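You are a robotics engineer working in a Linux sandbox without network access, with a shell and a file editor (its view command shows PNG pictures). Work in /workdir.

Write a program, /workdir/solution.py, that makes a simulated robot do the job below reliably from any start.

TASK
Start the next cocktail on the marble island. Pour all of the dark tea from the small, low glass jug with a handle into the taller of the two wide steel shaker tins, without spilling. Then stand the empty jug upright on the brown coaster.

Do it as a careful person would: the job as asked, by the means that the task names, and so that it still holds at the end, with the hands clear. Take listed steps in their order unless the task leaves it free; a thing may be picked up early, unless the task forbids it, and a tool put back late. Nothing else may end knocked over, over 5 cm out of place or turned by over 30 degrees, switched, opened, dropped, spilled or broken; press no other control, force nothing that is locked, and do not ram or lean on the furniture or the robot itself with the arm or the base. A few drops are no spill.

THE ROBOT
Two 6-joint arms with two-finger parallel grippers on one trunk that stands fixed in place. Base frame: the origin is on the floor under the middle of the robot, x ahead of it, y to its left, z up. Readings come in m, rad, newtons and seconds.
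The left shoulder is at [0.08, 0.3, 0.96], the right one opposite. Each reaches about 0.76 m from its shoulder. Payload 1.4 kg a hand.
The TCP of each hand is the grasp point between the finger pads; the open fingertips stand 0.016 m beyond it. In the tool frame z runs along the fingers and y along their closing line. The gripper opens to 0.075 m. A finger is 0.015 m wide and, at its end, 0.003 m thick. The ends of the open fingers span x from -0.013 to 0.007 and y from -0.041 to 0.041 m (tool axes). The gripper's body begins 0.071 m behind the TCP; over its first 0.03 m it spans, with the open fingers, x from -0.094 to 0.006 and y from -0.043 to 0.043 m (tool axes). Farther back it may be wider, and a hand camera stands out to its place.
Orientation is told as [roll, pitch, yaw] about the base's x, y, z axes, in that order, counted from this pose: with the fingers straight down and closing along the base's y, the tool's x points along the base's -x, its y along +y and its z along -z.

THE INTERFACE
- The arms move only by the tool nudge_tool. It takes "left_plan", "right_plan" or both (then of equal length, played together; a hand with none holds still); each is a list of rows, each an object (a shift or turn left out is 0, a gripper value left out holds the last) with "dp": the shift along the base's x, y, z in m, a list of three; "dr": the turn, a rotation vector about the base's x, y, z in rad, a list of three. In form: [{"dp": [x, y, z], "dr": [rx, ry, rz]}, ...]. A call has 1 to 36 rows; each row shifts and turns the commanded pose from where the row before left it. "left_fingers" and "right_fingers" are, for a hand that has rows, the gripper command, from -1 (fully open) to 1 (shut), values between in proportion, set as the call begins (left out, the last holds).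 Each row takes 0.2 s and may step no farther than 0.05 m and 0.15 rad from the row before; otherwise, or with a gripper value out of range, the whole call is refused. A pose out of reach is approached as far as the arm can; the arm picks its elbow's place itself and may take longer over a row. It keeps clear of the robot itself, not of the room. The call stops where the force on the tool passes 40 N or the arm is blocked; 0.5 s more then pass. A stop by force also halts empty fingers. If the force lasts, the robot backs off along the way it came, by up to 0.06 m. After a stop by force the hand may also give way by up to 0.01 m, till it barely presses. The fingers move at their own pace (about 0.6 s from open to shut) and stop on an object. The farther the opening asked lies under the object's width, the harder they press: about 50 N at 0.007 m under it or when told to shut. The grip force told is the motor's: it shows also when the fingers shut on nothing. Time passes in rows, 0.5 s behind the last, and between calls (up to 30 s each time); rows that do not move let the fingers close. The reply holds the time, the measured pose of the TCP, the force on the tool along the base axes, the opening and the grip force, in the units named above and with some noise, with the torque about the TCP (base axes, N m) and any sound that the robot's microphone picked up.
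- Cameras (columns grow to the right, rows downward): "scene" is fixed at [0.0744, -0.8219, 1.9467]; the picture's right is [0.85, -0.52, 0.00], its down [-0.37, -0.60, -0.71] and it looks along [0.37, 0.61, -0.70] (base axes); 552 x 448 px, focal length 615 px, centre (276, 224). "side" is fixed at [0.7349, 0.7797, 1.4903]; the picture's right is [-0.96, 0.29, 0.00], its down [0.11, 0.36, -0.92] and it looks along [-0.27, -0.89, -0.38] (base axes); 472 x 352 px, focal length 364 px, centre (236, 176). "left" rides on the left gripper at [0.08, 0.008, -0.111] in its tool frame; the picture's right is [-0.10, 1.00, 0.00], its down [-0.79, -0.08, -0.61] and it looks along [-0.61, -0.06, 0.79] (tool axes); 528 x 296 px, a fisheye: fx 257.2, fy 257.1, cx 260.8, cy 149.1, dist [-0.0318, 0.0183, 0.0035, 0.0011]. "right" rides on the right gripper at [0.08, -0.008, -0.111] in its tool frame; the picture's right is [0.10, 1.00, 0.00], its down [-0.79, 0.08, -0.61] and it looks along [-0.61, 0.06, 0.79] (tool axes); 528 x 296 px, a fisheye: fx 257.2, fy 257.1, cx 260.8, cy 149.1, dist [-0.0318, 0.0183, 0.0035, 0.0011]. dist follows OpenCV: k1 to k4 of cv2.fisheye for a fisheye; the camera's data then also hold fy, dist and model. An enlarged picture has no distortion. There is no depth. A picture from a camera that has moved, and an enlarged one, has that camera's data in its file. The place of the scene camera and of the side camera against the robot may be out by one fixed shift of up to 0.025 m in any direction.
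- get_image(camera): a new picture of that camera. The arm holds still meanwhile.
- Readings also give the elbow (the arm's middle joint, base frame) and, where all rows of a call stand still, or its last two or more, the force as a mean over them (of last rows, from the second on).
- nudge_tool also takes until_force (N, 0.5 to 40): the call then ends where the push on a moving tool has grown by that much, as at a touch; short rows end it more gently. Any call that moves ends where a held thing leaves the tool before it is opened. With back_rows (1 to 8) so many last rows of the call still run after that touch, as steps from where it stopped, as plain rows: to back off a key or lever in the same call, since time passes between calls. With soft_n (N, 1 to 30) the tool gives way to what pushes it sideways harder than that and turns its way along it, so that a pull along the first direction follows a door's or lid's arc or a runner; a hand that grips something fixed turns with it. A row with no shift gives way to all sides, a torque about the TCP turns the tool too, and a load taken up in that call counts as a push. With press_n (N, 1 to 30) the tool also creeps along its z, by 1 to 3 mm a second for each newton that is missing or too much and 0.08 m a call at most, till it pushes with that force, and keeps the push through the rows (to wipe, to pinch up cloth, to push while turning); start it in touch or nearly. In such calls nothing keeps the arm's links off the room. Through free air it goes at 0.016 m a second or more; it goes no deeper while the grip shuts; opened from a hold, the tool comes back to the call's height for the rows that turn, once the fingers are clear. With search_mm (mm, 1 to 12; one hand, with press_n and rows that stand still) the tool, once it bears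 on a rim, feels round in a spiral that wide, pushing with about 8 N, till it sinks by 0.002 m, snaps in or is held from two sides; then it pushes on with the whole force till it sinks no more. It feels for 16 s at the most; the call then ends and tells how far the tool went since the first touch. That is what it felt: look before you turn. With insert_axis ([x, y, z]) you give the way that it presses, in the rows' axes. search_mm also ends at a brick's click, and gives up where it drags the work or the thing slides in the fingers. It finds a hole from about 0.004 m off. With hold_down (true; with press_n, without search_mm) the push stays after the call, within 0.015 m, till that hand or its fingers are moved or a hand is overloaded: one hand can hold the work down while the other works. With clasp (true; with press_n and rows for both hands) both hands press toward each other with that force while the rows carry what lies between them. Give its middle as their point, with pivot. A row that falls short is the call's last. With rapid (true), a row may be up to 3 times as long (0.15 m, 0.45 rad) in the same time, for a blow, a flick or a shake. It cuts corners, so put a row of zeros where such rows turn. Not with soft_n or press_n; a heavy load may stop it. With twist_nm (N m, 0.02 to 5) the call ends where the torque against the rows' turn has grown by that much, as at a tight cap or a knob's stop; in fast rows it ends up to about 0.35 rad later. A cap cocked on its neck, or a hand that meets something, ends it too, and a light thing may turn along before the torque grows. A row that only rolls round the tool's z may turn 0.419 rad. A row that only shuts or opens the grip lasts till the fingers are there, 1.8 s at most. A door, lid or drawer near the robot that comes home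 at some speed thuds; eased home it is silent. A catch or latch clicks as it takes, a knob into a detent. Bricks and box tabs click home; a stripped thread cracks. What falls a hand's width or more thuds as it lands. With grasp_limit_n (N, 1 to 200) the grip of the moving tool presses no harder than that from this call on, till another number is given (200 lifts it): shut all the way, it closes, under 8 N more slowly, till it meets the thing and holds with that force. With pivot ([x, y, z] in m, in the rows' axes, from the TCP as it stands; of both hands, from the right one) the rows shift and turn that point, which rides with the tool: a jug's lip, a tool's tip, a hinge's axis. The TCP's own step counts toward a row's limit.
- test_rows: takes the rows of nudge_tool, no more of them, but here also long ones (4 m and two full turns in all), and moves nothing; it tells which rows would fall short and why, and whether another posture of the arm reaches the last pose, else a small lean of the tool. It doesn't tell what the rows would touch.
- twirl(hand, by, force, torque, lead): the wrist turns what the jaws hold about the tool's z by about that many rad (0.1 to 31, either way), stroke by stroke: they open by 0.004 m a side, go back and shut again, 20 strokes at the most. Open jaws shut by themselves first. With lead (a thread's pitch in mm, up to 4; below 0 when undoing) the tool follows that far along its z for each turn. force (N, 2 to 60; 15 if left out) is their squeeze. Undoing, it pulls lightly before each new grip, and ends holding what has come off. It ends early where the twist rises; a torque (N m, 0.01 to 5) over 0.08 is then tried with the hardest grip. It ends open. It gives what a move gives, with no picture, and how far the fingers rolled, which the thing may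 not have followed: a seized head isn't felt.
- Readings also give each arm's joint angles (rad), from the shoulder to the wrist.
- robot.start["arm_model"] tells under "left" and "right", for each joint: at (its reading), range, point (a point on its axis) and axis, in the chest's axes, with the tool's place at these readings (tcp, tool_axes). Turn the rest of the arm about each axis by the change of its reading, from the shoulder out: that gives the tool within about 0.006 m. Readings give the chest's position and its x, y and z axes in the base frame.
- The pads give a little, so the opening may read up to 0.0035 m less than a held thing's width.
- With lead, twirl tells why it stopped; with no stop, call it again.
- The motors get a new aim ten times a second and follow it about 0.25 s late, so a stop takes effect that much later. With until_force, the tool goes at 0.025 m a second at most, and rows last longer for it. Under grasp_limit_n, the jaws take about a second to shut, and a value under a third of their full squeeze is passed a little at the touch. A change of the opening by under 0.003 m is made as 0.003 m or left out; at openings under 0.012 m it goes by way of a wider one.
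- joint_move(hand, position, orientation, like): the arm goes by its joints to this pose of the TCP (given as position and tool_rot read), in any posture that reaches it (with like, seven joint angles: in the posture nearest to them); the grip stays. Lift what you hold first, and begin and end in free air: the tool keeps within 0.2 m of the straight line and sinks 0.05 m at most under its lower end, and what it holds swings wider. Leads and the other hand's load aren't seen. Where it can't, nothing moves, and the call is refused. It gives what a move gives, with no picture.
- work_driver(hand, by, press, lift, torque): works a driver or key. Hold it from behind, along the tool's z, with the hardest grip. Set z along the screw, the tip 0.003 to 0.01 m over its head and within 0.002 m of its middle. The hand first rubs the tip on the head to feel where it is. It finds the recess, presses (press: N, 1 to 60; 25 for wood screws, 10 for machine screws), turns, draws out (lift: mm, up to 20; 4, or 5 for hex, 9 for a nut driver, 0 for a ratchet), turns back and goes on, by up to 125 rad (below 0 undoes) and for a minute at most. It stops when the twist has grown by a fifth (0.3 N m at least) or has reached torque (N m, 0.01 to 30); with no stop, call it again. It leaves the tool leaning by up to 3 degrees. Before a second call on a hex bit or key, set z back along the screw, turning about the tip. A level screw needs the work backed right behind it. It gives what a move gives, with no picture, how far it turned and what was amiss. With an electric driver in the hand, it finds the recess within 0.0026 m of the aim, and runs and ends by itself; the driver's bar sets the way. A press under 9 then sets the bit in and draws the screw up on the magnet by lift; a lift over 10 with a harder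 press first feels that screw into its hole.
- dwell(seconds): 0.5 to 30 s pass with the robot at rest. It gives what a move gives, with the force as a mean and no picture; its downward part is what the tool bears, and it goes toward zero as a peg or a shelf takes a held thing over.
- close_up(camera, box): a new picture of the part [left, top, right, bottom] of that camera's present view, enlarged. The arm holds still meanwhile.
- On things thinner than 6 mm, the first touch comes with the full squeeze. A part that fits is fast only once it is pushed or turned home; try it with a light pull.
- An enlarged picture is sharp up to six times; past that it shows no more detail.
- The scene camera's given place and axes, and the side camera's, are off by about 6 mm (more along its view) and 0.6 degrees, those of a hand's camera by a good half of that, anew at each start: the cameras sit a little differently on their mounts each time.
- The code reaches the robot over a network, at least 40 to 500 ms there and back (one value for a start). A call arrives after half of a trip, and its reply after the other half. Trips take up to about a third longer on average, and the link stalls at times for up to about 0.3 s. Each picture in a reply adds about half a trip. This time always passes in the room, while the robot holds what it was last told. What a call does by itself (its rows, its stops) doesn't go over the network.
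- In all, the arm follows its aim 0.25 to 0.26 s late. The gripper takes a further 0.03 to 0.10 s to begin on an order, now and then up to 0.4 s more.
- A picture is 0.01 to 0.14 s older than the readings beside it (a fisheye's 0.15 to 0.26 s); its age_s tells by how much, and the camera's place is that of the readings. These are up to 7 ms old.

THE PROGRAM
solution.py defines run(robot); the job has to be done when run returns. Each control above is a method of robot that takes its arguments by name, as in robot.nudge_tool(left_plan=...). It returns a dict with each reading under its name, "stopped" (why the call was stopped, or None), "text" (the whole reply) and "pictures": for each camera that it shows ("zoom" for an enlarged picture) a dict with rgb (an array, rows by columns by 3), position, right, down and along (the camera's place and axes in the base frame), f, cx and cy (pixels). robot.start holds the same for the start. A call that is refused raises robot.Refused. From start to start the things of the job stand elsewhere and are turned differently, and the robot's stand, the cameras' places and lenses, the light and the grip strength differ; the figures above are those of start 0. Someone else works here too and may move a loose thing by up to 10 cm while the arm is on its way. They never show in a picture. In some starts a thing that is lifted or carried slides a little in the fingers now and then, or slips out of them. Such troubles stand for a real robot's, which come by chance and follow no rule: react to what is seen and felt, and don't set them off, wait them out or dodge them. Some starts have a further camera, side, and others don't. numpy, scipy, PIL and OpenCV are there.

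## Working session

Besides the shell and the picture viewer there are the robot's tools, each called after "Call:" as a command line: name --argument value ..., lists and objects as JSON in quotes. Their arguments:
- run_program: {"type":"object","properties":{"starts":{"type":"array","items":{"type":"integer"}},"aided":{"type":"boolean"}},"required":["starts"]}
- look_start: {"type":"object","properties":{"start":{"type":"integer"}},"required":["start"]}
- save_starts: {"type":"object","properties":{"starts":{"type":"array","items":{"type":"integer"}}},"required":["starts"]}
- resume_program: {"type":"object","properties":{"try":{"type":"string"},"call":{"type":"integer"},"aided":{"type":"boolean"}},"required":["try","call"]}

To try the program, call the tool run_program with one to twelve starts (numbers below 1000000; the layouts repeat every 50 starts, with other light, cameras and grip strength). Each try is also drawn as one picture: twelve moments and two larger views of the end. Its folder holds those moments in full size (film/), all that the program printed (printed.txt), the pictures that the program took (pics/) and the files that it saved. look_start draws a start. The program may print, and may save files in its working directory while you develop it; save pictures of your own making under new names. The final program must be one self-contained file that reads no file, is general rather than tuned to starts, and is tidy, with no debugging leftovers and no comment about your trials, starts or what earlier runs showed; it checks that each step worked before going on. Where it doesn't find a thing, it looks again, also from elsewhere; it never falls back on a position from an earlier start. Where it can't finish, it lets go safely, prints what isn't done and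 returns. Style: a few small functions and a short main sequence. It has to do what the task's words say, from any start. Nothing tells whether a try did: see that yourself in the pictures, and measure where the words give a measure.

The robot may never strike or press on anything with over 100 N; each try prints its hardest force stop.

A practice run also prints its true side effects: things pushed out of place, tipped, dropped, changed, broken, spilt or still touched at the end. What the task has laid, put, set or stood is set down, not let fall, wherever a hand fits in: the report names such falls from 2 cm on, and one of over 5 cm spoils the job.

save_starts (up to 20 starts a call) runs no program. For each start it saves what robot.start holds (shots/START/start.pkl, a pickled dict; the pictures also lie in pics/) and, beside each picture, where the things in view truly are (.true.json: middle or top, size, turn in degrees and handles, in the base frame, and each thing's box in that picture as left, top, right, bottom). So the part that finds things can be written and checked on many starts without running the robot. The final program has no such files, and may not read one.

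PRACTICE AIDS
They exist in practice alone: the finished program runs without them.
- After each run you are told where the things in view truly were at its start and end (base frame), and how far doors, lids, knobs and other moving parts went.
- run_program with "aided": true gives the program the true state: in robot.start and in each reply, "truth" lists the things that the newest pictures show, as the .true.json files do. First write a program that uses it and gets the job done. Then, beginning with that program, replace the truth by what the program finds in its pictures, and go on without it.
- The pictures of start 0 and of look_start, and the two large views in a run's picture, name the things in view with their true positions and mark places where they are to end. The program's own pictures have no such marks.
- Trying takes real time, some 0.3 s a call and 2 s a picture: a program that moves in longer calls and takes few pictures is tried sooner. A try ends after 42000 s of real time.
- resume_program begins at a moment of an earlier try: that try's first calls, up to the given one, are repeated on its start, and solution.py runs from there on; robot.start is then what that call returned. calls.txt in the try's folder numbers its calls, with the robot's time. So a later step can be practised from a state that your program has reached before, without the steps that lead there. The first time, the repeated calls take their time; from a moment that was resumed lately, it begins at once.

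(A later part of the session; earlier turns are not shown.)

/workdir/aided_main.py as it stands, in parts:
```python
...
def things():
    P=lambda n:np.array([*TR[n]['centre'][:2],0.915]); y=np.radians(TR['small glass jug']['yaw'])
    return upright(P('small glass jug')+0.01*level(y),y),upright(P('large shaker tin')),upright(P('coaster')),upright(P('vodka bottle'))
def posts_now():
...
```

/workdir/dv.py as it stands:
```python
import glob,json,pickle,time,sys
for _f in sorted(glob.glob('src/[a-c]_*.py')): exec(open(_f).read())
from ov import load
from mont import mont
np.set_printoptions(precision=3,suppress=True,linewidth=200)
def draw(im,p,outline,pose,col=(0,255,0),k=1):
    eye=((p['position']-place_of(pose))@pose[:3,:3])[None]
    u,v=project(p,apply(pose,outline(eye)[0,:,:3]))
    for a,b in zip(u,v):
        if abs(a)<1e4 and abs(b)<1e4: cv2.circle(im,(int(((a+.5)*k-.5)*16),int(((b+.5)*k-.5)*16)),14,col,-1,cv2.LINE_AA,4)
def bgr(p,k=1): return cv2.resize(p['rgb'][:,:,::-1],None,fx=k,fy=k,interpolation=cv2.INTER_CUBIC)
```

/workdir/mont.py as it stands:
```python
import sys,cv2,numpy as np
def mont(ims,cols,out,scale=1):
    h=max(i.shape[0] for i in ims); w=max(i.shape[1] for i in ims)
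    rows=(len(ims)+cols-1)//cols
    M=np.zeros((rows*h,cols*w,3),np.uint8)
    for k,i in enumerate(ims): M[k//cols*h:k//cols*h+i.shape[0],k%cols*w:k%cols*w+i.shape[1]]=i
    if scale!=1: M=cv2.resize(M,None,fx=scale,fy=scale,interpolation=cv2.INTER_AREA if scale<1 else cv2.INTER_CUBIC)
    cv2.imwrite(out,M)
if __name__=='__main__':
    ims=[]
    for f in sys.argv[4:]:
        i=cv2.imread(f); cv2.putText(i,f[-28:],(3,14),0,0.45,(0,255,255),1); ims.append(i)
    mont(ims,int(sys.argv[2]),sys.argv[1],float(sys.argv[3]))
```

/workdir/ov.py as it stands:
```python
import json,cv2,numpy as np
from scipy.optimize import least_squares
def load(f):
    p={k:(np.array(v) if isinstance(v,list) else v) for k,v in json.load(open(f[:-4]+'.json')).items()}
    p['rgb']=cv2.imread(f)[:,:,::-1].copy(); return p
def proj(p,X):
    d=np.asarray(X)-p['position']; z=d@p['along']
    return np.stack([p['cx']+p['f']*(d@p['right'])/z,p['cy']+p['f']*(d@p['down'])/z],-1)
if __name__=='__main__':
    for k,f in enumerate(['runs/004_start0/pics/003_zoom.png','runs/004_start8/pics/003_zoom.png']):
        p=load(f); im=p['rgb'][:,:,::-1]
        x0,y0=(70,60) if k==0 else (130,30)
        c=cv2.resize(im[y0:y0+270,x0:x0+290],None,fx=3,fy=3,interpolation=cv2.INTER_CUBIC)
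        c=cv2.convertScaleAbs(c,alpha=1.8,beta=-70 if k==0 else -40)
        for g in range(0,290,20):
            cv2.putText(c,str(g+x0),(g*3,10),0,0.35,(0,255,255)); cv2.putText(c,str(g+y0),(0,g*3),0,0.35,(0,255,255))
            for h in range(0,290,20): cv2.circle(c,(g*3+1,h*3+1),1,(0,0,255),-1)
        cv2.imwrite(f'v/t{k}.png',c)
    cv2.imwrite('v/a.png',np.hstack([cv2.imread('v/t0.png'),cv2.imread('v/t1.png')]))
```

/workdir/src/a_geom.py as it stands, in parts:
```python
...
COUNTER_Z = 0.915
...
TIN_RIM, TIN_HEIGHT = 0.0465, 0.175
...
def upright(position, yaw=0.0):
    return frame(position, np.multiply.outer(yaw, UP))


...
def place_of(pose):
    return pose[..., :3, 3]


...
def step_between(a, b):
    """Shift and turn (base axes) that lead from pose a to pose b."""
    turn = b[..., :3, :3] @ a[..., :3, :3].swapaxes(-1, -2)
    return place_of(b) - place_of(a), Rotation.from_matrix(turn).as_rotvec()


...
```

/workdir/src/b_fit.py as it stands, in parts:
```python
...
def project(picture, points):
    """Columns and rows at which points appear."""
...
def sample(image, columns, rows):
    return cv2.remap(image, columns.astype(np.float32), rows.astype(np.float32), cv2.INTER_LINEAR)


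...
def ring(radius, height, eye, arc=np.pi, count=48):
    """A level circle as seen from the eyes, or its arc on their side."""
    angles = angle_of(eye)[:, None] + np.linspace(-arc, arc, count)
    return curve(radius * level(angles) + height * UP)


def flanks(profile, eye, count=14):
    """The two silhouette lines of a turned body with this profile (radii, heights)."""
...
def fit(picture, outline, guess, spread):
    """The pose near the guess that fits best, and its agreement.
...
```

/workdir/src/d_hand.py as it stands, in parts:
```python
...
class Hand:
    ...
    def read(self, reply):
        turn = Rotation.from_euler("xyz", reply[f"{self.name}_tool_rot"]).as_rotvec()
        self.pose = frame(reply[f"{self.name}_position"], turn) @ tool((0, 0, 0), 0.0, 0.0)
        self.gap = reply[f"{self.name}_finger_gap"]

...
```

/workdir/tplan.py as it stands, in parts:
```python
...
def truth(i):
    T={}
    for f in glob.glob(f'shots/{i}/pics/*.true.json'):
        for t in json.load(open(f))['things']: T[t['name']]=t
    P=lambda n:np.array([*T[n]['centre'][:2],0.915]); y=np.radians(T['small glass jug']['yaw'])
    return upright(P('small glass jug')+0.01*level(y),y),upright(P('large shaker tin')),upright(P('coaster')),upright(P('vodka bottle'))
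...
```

View /workdir/v/a.png

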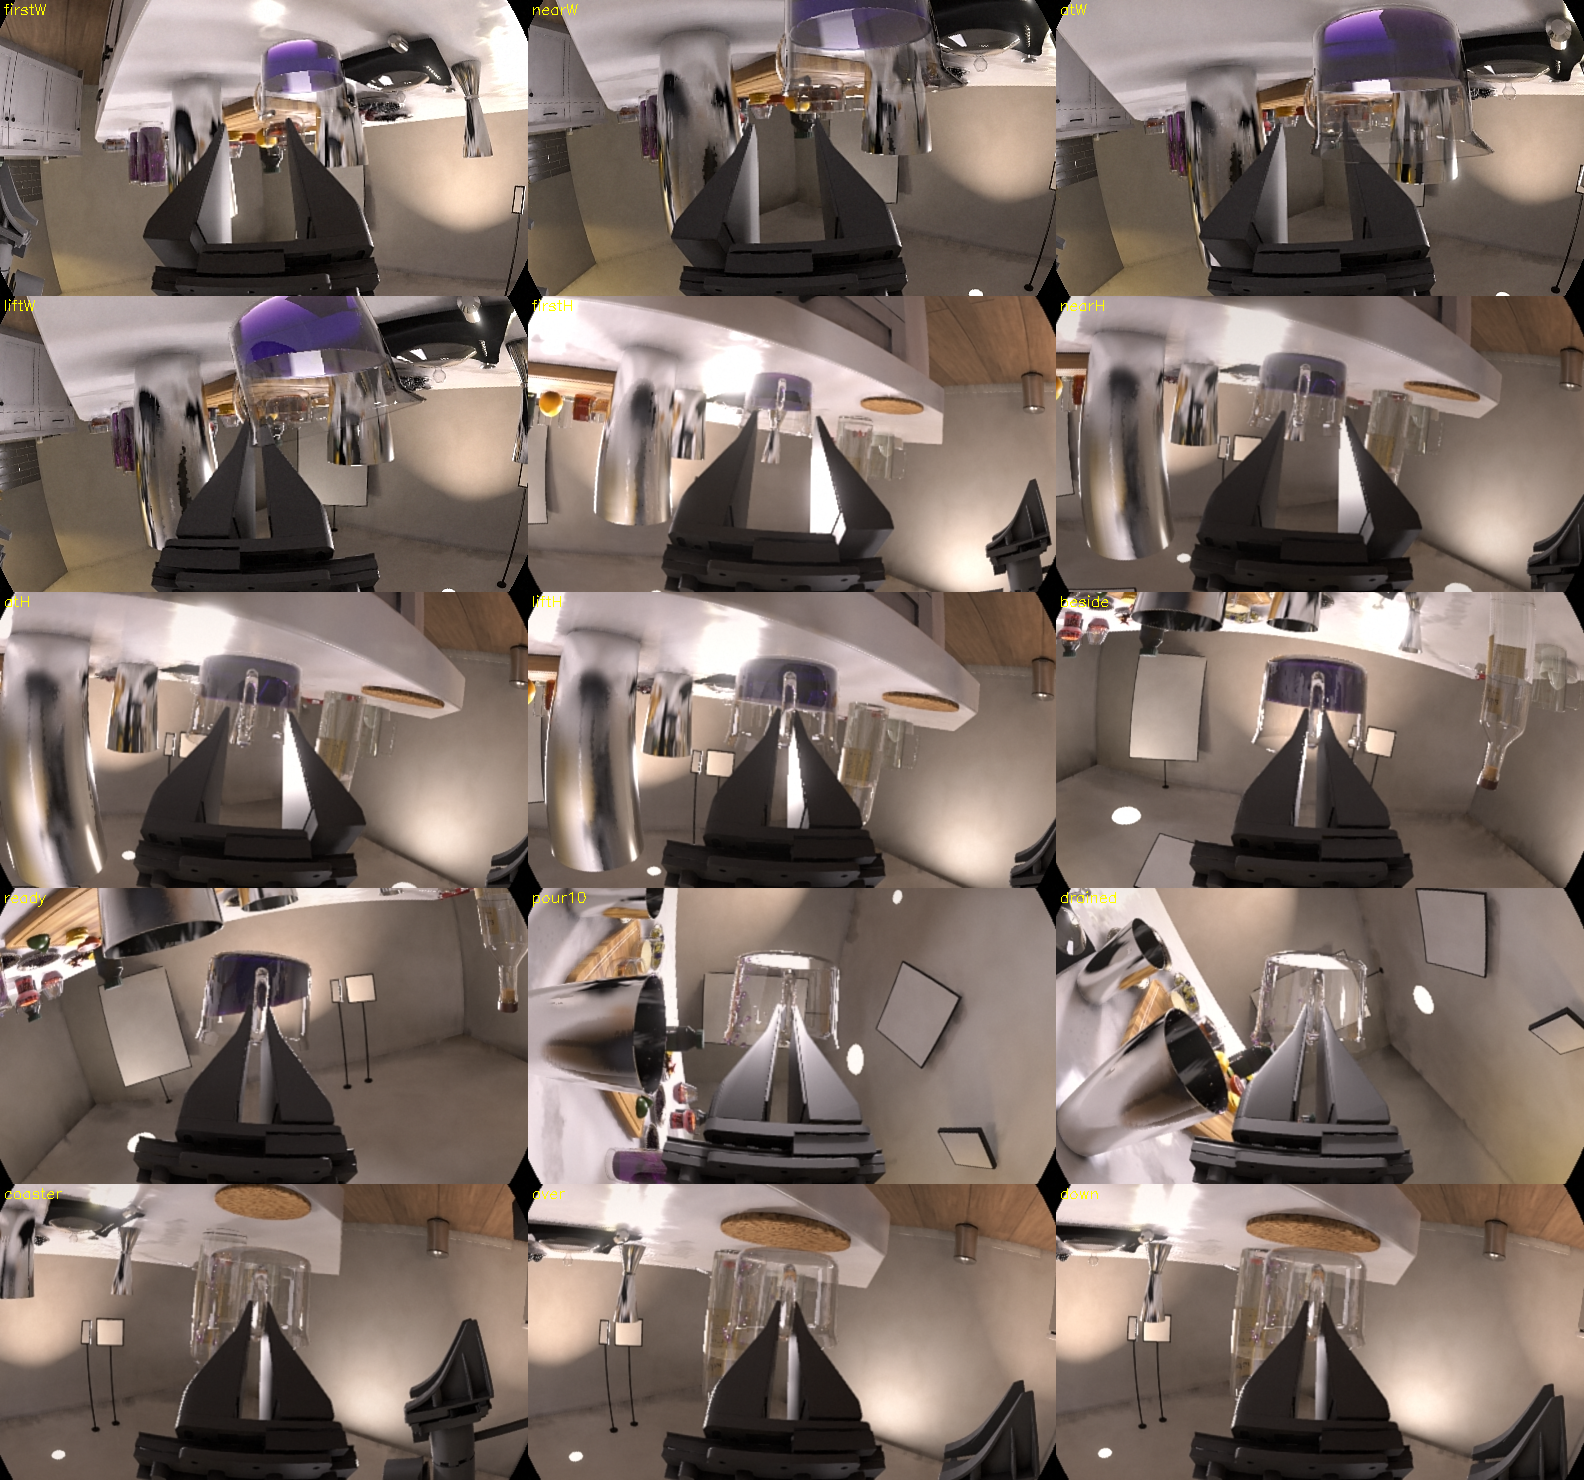

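```bash
cd /workdir && cat > t2.py <<'EOF'
exec(open('dv.py').read())
ims=[]
for s,tags in ((8,('survey','firstW','firstH','end')),(0,('survey','firstH','beside','end'))):
  L=pickle.load(open(f'runs/008_start{s}/log.pkl','rb'))
  for e in L:
    if e['tag'] in tags and e['zoom']:
        z=e['zoom'][-1 if e['tag']=='beside' else 0]
        im=bgr(z,400/z['rgb'].shape[1])
        if e['camera'] in ('left','right'): im=im[::-1,::-1].copy()
        im=im[:340]
        cv2.putText(im,f"{s} {e['tag']} {e['camera']} {z['rgb'].shape[:2]} f{z['f']:.0f}",(3,14),0,0.45,(0,255,255),1); ims.append(im)
mont(ims,4,'v/a.png')
EOF
python3 t2.py
```

```text
(no output)
```

View /workdir/v/a.png

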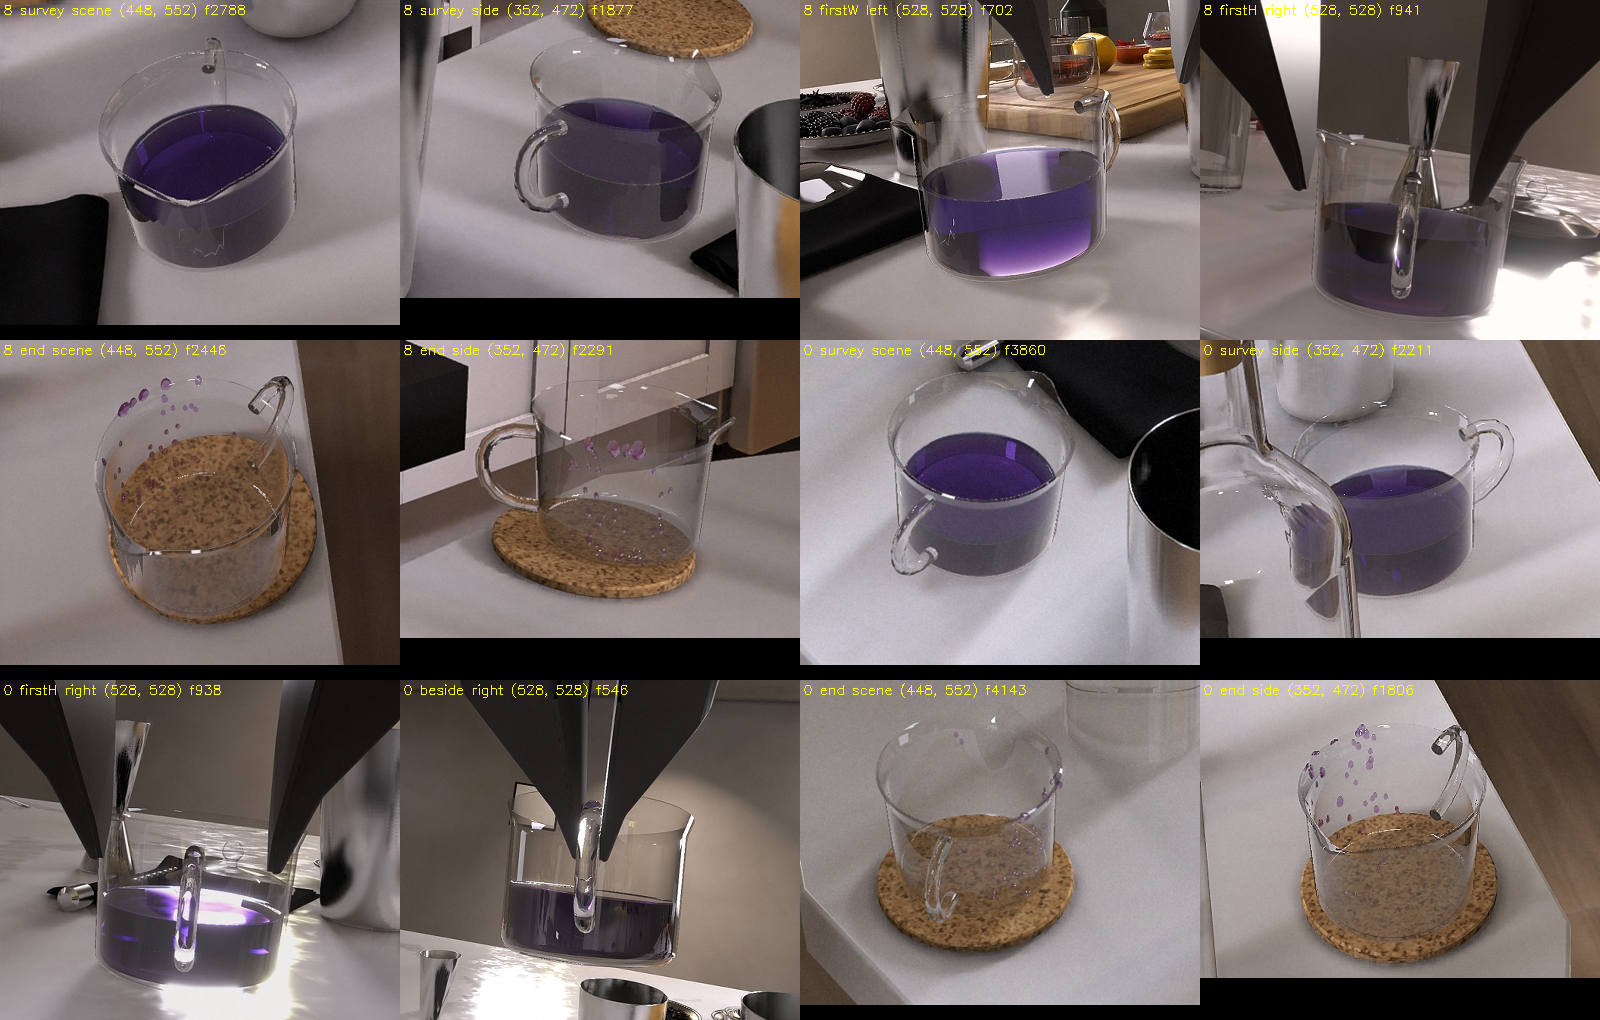

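```bash
cd /workdir && cat runs/008_start0/printed.txt && cat > t2.py <<'EOF'
exec(open('dv.py').read())
ims=[]
L=pickle.load(open(f'runs/008_start0/log.pkl','rb'))
for e in L:
    if e['tag'] in ('atH','liftH','beside','ready','pour10','pour13','drained','coaster','down'):
        im=bgr(e['pic'],1.5)[:330,130:660].copy(); cv2.putText(im,e['tag'],(3,14),0,0.5,(0,255,255),1); ims.append(im)
mont(ims,3,'v/a.png')
EOF
python3 t2.py
```

```text
survey: jug [0.638, -0.047, 0.948] yaw 21.0 tilt 0 z 0.915
survey: jug [0.638, -0.047, 0.948] yaw 21.0 tilt 0 z 0.915
firstH: jug [0.638, -0.047, 0.948] yaw 21.0 tilt 0 z 0.915
nearH: jug [0.638, -0.047, 0.948] yaw 21.0 tilt 0 z 0.915
atH: jug [0.638, -0.047, 0.948] yaw 21.0 tilt 0 z 0.915
shutH: jug [0.636, -0.044, 0.949] yaw 21.0 tilt 2 z 0.914 true-read [-2.  3.  0.] gap 0.0067
liftH: jug [0.615, -0.054, 0.951] yaw 21.0 tilt 4 z 0.913 true-read [-2.  3. -2.] gap 0.0067
beside: jug [0.607, -0.092, 1.142] yaw 9.0 tilt 5 z 1.102 true-read [-4.  2. -2.] gap 0.0067
pour ((np.float64(0.1435245816488889), np.float64(-0.4673406565491264)), (np.float64(-0.3490658503988659), np.float64(-0.08726646259971647)), 0.0) 0.007227709295595245
ready: jug [0.664, -0.157, 1.146] yaw 2.0 tilt 18 z 1.099 true-read [-3.  5. -4.] gap 0.0067
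  ok True [ 7. -1. 14.]
pour10: jug [0.674, -0.178, 1.181] yaw -22.0 tilt 86 z 1.124 true-read [-3. 12.  6.] gap 0.0065
  ok True [ 6. -0. 14.]
pour13: jug [0.659, -0.201, 1.198] yaw -30.0 tilt 117 z 1.133 true-read [-5. 11. 13.] gap 0.0065
drained: jug [0.659, -0.201, 1.197] yaw -30.0 tilt 117 z 1.132 true-read [-5. 11. 12.] gap 0.0065
  ok True
coaster: jug [0.532, 0.121, 1.003] yaw 40.0 tilt 17 z 0.952 true-read [ -6.  -3. -13.] gap 0.0065
over: jug [0.581, 0.169, 0.964] yaw 41.0 tilt 15 z 0.915 true-read [ -6.  -2. -14.] gap 0.0065
  down 21 lag 5
  down 20 lag 9
down: jug [0.584, 0.173, 0.963] yaw 41.0 tilt 13 z 0.915 true-read [ -6.  -1. -14.] gap 0.0065
off: jug [0.585, 0.171, 0.954] yaw 45.0 tilt 0 z 0.921
end: jug [0.585, 0.171, 0.954] yaw 45.0 tilt 0 z 0.921
end: jug [0.585, 0.171, 0.954] yaw 45.0 tilt 0 z 0.921
```

View /workdir/v/a.png

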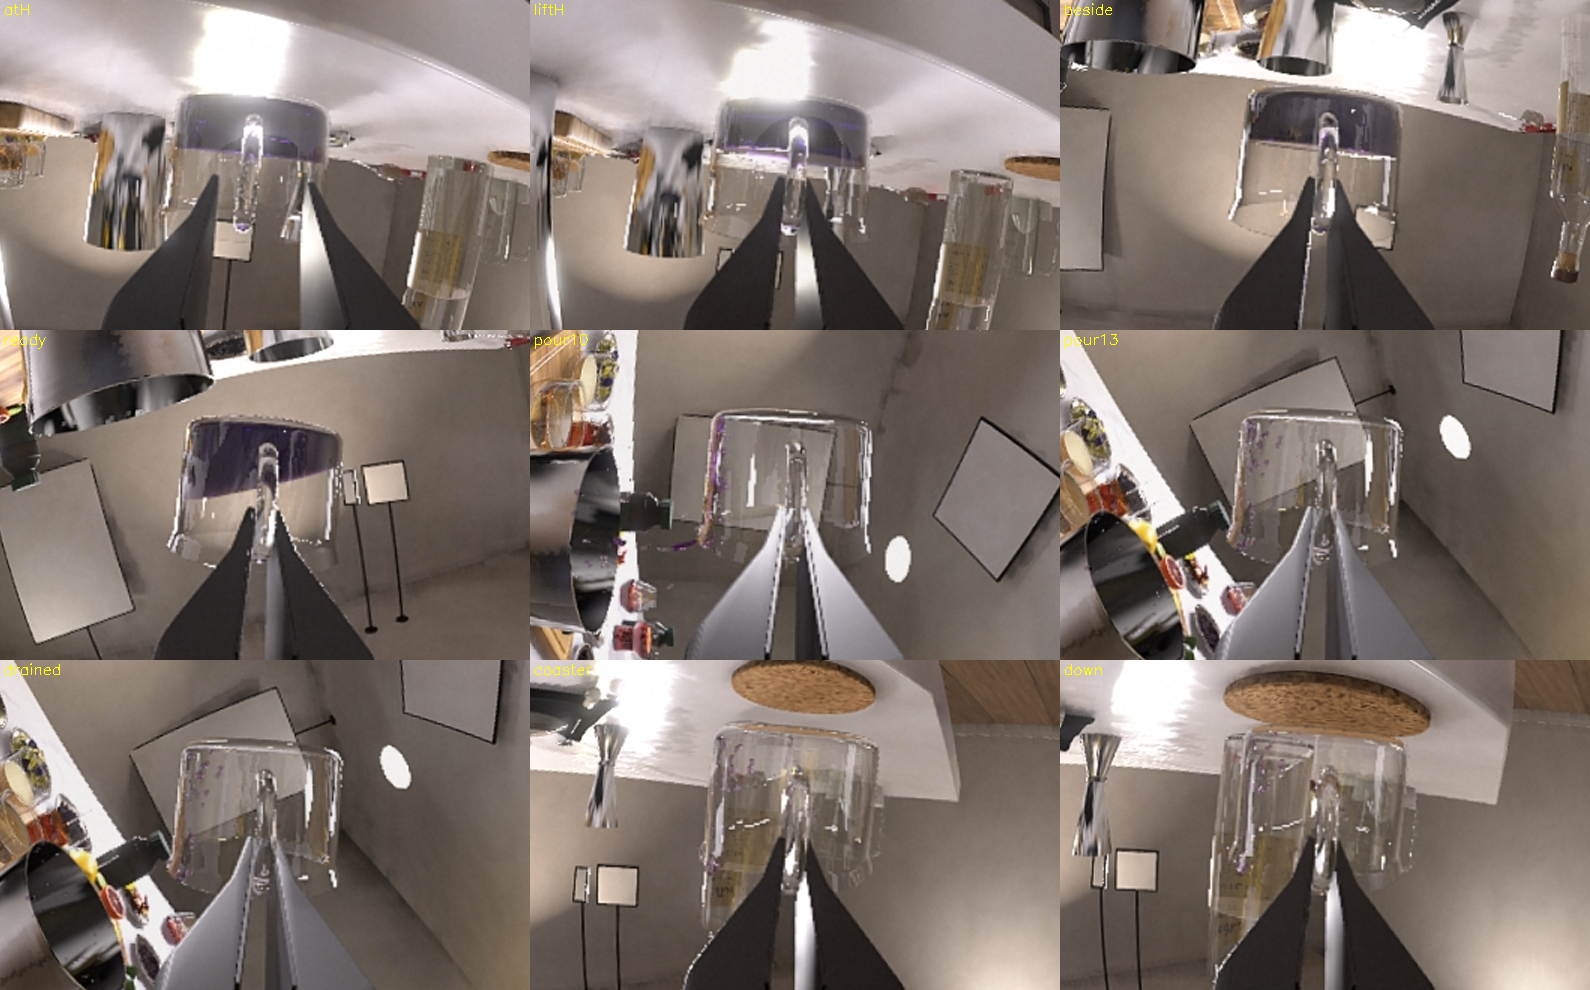

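```bash
cd /workdir && cat > t2.py <<'EOF'
exec(open('dv.py').read())
ims=[]
for s in (0,8):
  L=pickle.load(open(f'runs/008_start{s}/log.pkl','rb'))
  for e in L:
    if e['tag'] in ('survey','beside','ready') and len(e['zoom'])>1:
        z=e['zoom'][1 if e['tag']=='survey' else 0]
        im=bgr(z,400/z['rgb'].shape[1])
        if e['camera'] in ('left','right'): im=im[::-1,::-1].copy()
        cv2.putText(im,f"{s} {e['tag']} {e['camera']} {z['rgb'].shape[:2]} f{z['f']:.0f}",(3,14),0,0.45,(0,255,255),1); ims.append(im)
  print({k:(v['centre'],v['size']) for k,v in L[0]['truth'].items()})
mont(ims,3,'v/a.png')
print(L[0]['truth']['large shaker tin'])
EOF
python3 t2.py; ls runs/004_start0/pics runs/003_start0/pics | head -40
```

```text
{'small glass jug': ([0.638, -0.047, 0.948], [0.12, 0.092, 0.067]), 'large shaker tin': ([0.662, -0.213, 1.003], [0.093, 0.093, 0.175]), 'coaster': ([0.591, 0.174, 0.918], [0.1, 0.1, 0.006]), 'vodka bottle': ([0.73, 0.243, 1.067], [0.078, 0.078, 0.303]), 'tall cocktail glass': ([0.7, -0.523, 0.994], [0.08, 0.08, 0.158]), 'ice cube': ([0.715, -0.514, 1.055], [0.05, 0.024, 0.018])}
{'small glass jug': ([0.588, 0.004, 0.948], [0.12, 0.092, 0.067]), 'large shaker tin': ([0.555, -0.134, 1.003], [0.093, 0.093, 0.175]), 'coaster': ([0.473, 0.192, 0.918], [0.1, 0.1, 0.006]), 'vodka bottle': ([0.63, 0.293, 1.067], [0.078, 0.078, 0.303]), 'tall cocktail glass': ([0.596, -0.572, 0.994], [0.08, 0.08, 0.158]), 'ice cube': ([0.615, -0.464, 1.055], [0.05, 0.024, 0.018]), 'wooden cork stopper': ([0.63, 0.293, 1.219], [0.035, 0.035, 0.031])}
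{'name': 'large shaker tin', 'centre': [0.555, -0.134, 1.003], 'size': [0.093, 0.093, 0.175], 'yaw': 56.0, 'tilt': 0, 'foot_top_z': [0.915, 1.09]}
runs/003_start0/pics:
000_left.json
000_left.png
000_right.json
000_right.png
000_scene.json
000_scene.png
000_side.json
000_side.png
001_zoom.json
001_zoom.png

runs/004_start0/pics:
000_left.json
000_left.png
000_right.json
000_right.png
000_scene.json
000_scene.png
000_side.json
000_side.png
001_zoom.json
001_zoom.png
002_zoom.json
002_zoom.png
003_zoom.json
003_zoom.png
004_zoom.json
004_zoom.png
005_left.json
005_left.png
```

View /workdir/v/a.png

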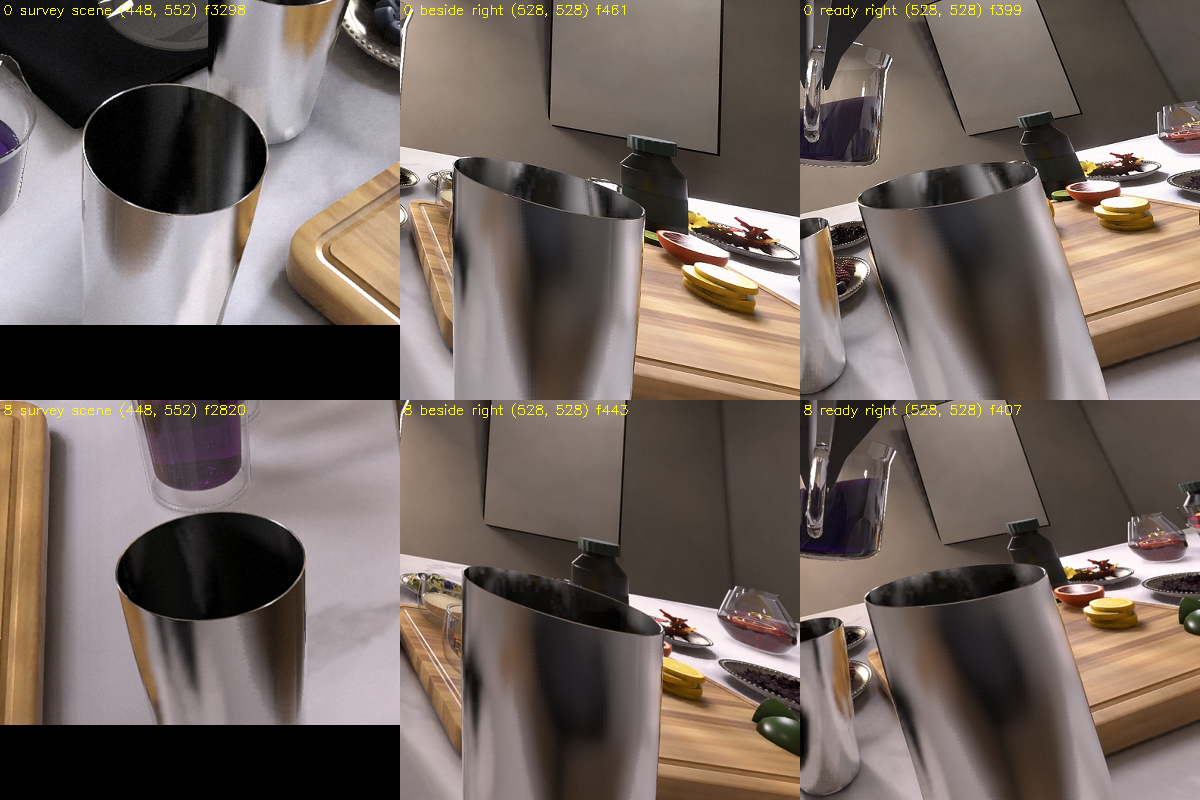

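```bash
cd /workdir && cat > t2.py <<'EOF'
exec(open('dv.py').read())
ims=[]
L=pickle.load(open(f'runs/008_start8/log.pkl','rb'))
def tin2(eye): return np.concatenate([ring(TIN_RIM, TIN_HEIGHT, eye, 1.4, 30),flanks(((0.0305,0.0345, 0.039, 0.0435, TIN_RIM), (0.003,0.03, 0.07, 0.125, 0.173)), eye, 20),ring(0.03,0,eye,1.3,16)],1)
for e in L:
    if e['tag'] in ('firstH','nearH','atH'):
        p=e['pic']; t=e['truth']['large shaker tin']; T=upright([*t['centre'][:2],0.915])
        F,q=fit(p,tin2,T,[.012,.012,.012,.04,.04,.001]); print(e['tag'],place_of(F)-place_of(T),np.degrees(step_between(T,F)[1]),q)
        im=bgr(p,3); draw(im,p,tin2,F,k=3); ims.append(im[:,:520][::-1,::-1].copy())
mont(ims,3,'v/a.png')
EOF
python3 t2.py
```

```text
firstH [ 0.012 -0.003 -0.014] [ 2.753  1.612 -0.016] 0.4113226258147005
nearH [ 0.01  -0.005 -0.013] [ 1.775  1.766 -0.003] 0.4265678862222382
atH [ 0.008 -0.004 -0.011] [ 1.534  2.621 -0.004] 0.3448330536797277
```

View /workdir/v/a.png

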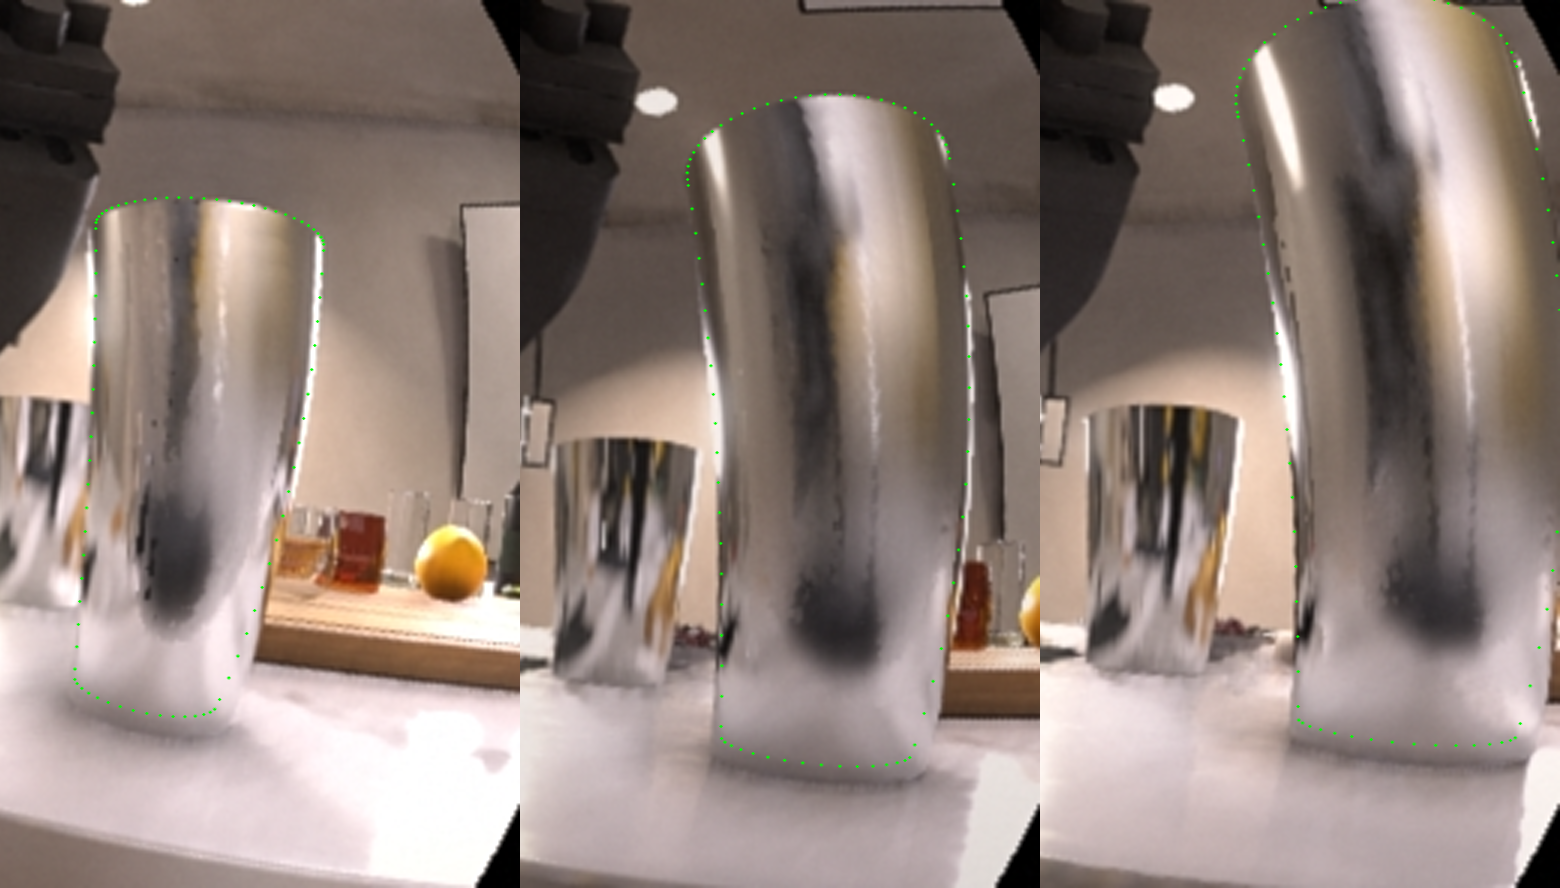

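```bash
cd /workdir && df -h . | tail -1; du -sh runs/008_start8 runs/008_start8/*; ls runs/008_start8/pics | grep png | tr '\n' ' '; head -c 1500 runs/008_start8/calls.txt; cat tplan.py; cat runs/008_start8/pics/002_zoom.json
```

```text
/dev/vda        252G  1.7G   80G   3% /
52M	runs/008_start8
000_left.png 000_right.png 000_scene.png 000_side.png 003_scene.png 004_zoom.png 005_zoom.png 006_zoom.png 007_side.png 008_zoom.png 012_left.png 013_zoom.png 016_left.png 018_zoom.png 021_left.png 022_zoom.png 025_left.png 027_left.png 028_zoom.png 032_left.png 033_zoom.png 037_left.png 041_left.png 043_scene.png 044_zoom.png 045_side.png 046_zoom.png 050_right.png 051_zoom.png 053_right.png 054_zoom.png 057_right.png 058_zoom.png 060_right.png 063_right.png 064_zoom.png 066_right.png 068_zoom.png 069_zoom.png 073_right.png 074_zoom.png 075_zoom.png 079_right.png 081_right.png 084_right.png 085_zoom.png 090_right.png 091_zoom.png 095_right.png 096_zoom.png 100_right.png 104_right.png 106_scene.png 107_zoom.png 108_side.png 109_zoom.png 1 2.3 s nudge_tool
2 4.7 s nudge_tool
3 4.9 s get_image
4 5.3 s close_up
5 5.7 s close_up
6 6.1 s close_up
7 6.5 s get_image
8 6.9 s close_up
9 9.1 s nudge_tool
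10 12.9 s nudge_tool
11 13.1 s get_image
12 13.6 s close_up
13 15.2 s nudge_tool
14 17.8 s nudge_tool
15 18.1 s get_image
16 18.4 s close_up
17 20.5 s nudge_tool
18 21.9 s nudge_tool
19 22.2 s get_image
20 22.6 s close_up
21 24.7 s nudge_tool
22 24.9 s get_image
23 27.3 s nudge_tool
24 27.5 s get_image
25 27.9 s close_up
26 31.2 s nudge_tool
27 33.0 s nudge_tool
28 33.2 s get_image
29 33.6 s close_up
30 35.3 s nudge_tool
31 36.9 s nudge_tool
32 37.2 s get_image
33 39.7 s nudge_tool
34 42.5 s nudge_tool
35 42.7 s get_image
36 47.4 s nudge_tool
37 47.6 s get_image
38 48.1 s close_up
39 48.4 s get_image
40 48.8 s close_up
41 51.1 s nudge_tool
42 54.6 s nudge_tool
43 54.9 s get_image
44 55.3 s close_up
45 58.4 s nudge_tool
46 58.6 s get_image
47 59.0 s close_up
48 61.1 s nudge_tool
49 61.4 s get_image
50 61.8 s close_up
51 63.9 s nudge_tool
52 64.1 s get_image
53 66.4 s nudge_tool
54 66.6 s get_image
55 67.0 s close_up
56 71.2 s nudge_tool
57 71.5 s get_image
58 71.8 s close_up
59 72.2 s close_up
60 76.1 s nudge_tool
61 77.7 s nudge_tool
62 77.9 s get_image
63 78.3 s close_up
64 78.7 s close_up
65 80.2 s nudge_tool
66 87.6 s nudge_tool
67 87.8 s get_image
68 91.7 s nudge_tool
69 92.0 s get_image
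70 95.9 s dwell
71 96.2 s get_image
72 96.6 s close_up
73 102.7 s nudge_tool
74 104.7 s nudge_tool
75 107.7 s nudge_tool
76 108.exec(open('src/a_geom.py').read())
import json,glob,time
def truth(i):
    T={}
    for f in glob.glob(f'shots/{i}/pics/*.true.json'):
        for t in json.load(open(f))['things']: T[t['name']]=t
    P=lambda n:np.array([*T[n]['centre'][:2],0.915]); y=np.radians(T['small glass jug']['yaw'])
    return upright(P('small glass jug')+0.01*level(y),y),upright(P('large shaker tin')),upright(P('coaster')),upright(P('vodka bottle'))
if __name__=='__main__':
  for i in range(40):
    t0=time.time()
    jug,tin,co,bo=truth(i); posts=[(*place_of(tin)[:2],TIN_RIM,1.09),(*place_of(bo)[:2],0.04,1.24)]
    o=f'{i:2d} yaw {np.degrees(yaw_of(jug)):4.0f}'
    for k in range(5):
        m=hold_margin('right',jug,HANDLE_GRIP,posts)
        if m>0.004: break
        try: n,g,jug=plan_turn(jug,free_spots(jug,tin,co),posts,'right')
        except Trouble as e: o+=' TROUBLE'; break
        o+=f" {n[0]}{'H' if g is HANDLE_GRIP else 'W'}>{np.degrees(yaw_of(jug)):.0f}"
    opt,pm=plan_pour(tin,HANDLE_GRIP,posts)
    lm=plan_landing('right',co,HANDLE_GRIP,posts)[1]; ll=plan_landing('left',co,HANDLE_GRIP,posts)[1]
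    print(f'{o:38s} hold {m*1000:3.0f} pour {pm*1000:3.0f}',np.degrees(opt[0]).round(),np.degrees(opt[1]).round(),opt[2],f'land {lm*1000:.0f} {ll*1000:.0f} t={time.time()-t0:.1f}')cat: runs/008_start8/pics/002_zoom.json: No such file or directory
```

```bash
cd /workdir && cat > t3.py <<'EOF'
exec(open('dv.py').read())
from tplan import truth
STEP=0.003
def top_view(picture,height):
    x,y=np.meshgrid(np.arange(0.34,0.92,STEP),np.arange(-0.55,0.55,STEP),indexing='ij')
    grid=np.dstack([x,y,np.full_like(x,COUNTER_Z+height)])
    return grid,sample(picture['rgb'].astype(np.float32),*project(picture,grid))
ims=[]
for i in range(0,40,2):
    p=load(f'shots/{i}/pics/000_scene.png')
    g,v=top_view(p,0.02)
    im=v[::-1,::-1,::-1].astype(np.uint8).copy(); cv2.putText(im,str(i),(3,14),0,0.5,(0,255,255),1); ims.append(im)
mont(ims,4,'v/a.png')
EOF
python3 t3.py
```

```text
(no output)
```

View /workdir/v/a.png

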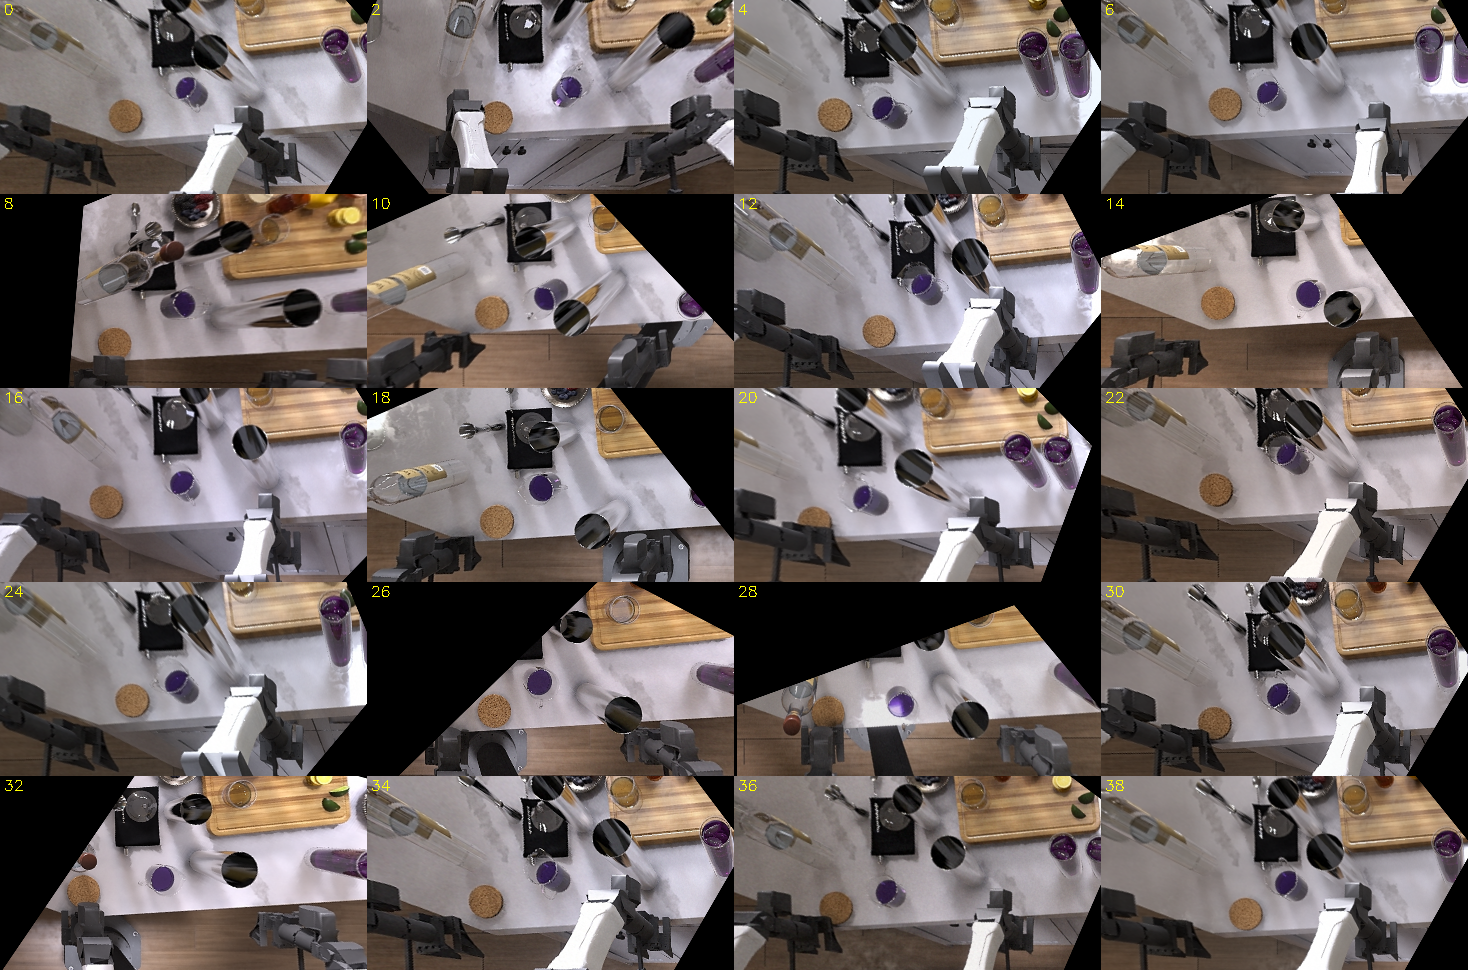

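```bash
cd /workdir && cat > t3.py <<'EOF'
exec(open('dv.py').read())
from tplan import truth
STEP=0.003
def likely_places(picture, colour, radius, height, count=5):
    x,y=np.meshgrid(np.arange(0.33,0.93,STEP),np.arange(-0.55,0.55,STEP),indexing='ij')
    view=sample(picture['rgb'].astype(np.float32),*project(picture,np.dstack([x,y,np.full_like(x,COUNTER_Z+height)])))
    light=view.sum(-1)
    marble=np.median(view[light>0.6*np.percentile(light,90)],0)
    cue=np.clip(colour(*np.log((view+8)/(marble+8)).T).T,0,1)*(light>0)
    r=np.hypot(*np.mgrid[-22:23,-22:23])*STEP/radius
    disc,around=r<0.9,(r>1.1)&(r<1.35)
    score=cv2.filter2D(cue,-1,disc/disc.sum()-0.8*around/around.sum())
    peaks=(score==cv2.dilate(score,np.ones((21,21))))&(x>0.4)&(x<0.82)&(abs(y)<0.47)
    order=np.argsort(-score[peaks])[:count]
    return np.stack([x[peaks][order],y[peaks][order]],1),score[peaks][order]
TH={'jug':(lambda r,g,b:2.5*(b-r),0.039,0.025,0),'tin':(lambda r,g,b:-0.6*g-0.2,TIN_RIM,TIN_HEIGHT,1),'co':(lambda r,g,b:2*(r-b)-0.3,0.05,0.006,2)}
for cam in ('scene','side'):
  for n,(col,rad,h,k) in TH.items():
    out=[];errs=[]
    for i in range(40):
        p=load(f'shots/{i}/pics/000_{cam}.png'); T=place_of(truth(i)[k])[:2]
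        P,s=likely_places(p,col,rad,h); d=np.linalg.norm(P-T,axis=1); j=d.argmin()
        if d[j]>0.06: out.append(f'{i}:none')
        else:
            errs.append(P[j]-T)
            if j>0: out.append(f'{i}:#{j}')
    errs=np.array(errs)*1000
    print(cam,n,' '.join(out),'| sd',errs.std(0).round(),'mean',errs.mean(0).round(),'max',np.linalg.norm(errs,axis=1).max().round())
EOF
python3 t3.py
```

```text
scene jug  | sd [14. 13.] mean [ 3. 10.] max 51.0
scene tin 0:#2 1:#2 3:none 4:none 5:#2 6:#1 7:none 9:#2 10:#1 11:#1 12:#1 13:#2 14:#1 15:none 16:#1 17:#2 18:#3 19:#2 20:#2 22:none 23:#2 24:none 27:#1 29:#1 30:none 31:#1 33:#3 35:#1 36:#1 37:#1 39:none | sd [12. 11.] mean [0. 5.] max 34.0
scene co  | sd [14. 13.] mean [0. 2.] max 40.0
side jug 3:#1 16:#1 18:none 25:none 29:#1 30:none 32:#2 37:none | sd [20. 16.] mean [-12.   6.] max 60.0
side tin 0:none 1:#1 3:none 4:none 5:none 6:#2 7:#2 8:#4 10:none 11:none 12:#1 13:#1 14:none 15:none 16:#2 17:none 18:#2 20:none 21:#3 22:none 23:none 24:none 25:none 27:none 28:#2 29:none 30:none 31:#4 32:#3 33:#2 34:#1 35:none 36:#1 37:none 38:none 39:none | sd [18. 19.] mean [4. 8.] max 48.0
side co  | sd [15. 14.] mean [-1.  2.] max 37.0
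```

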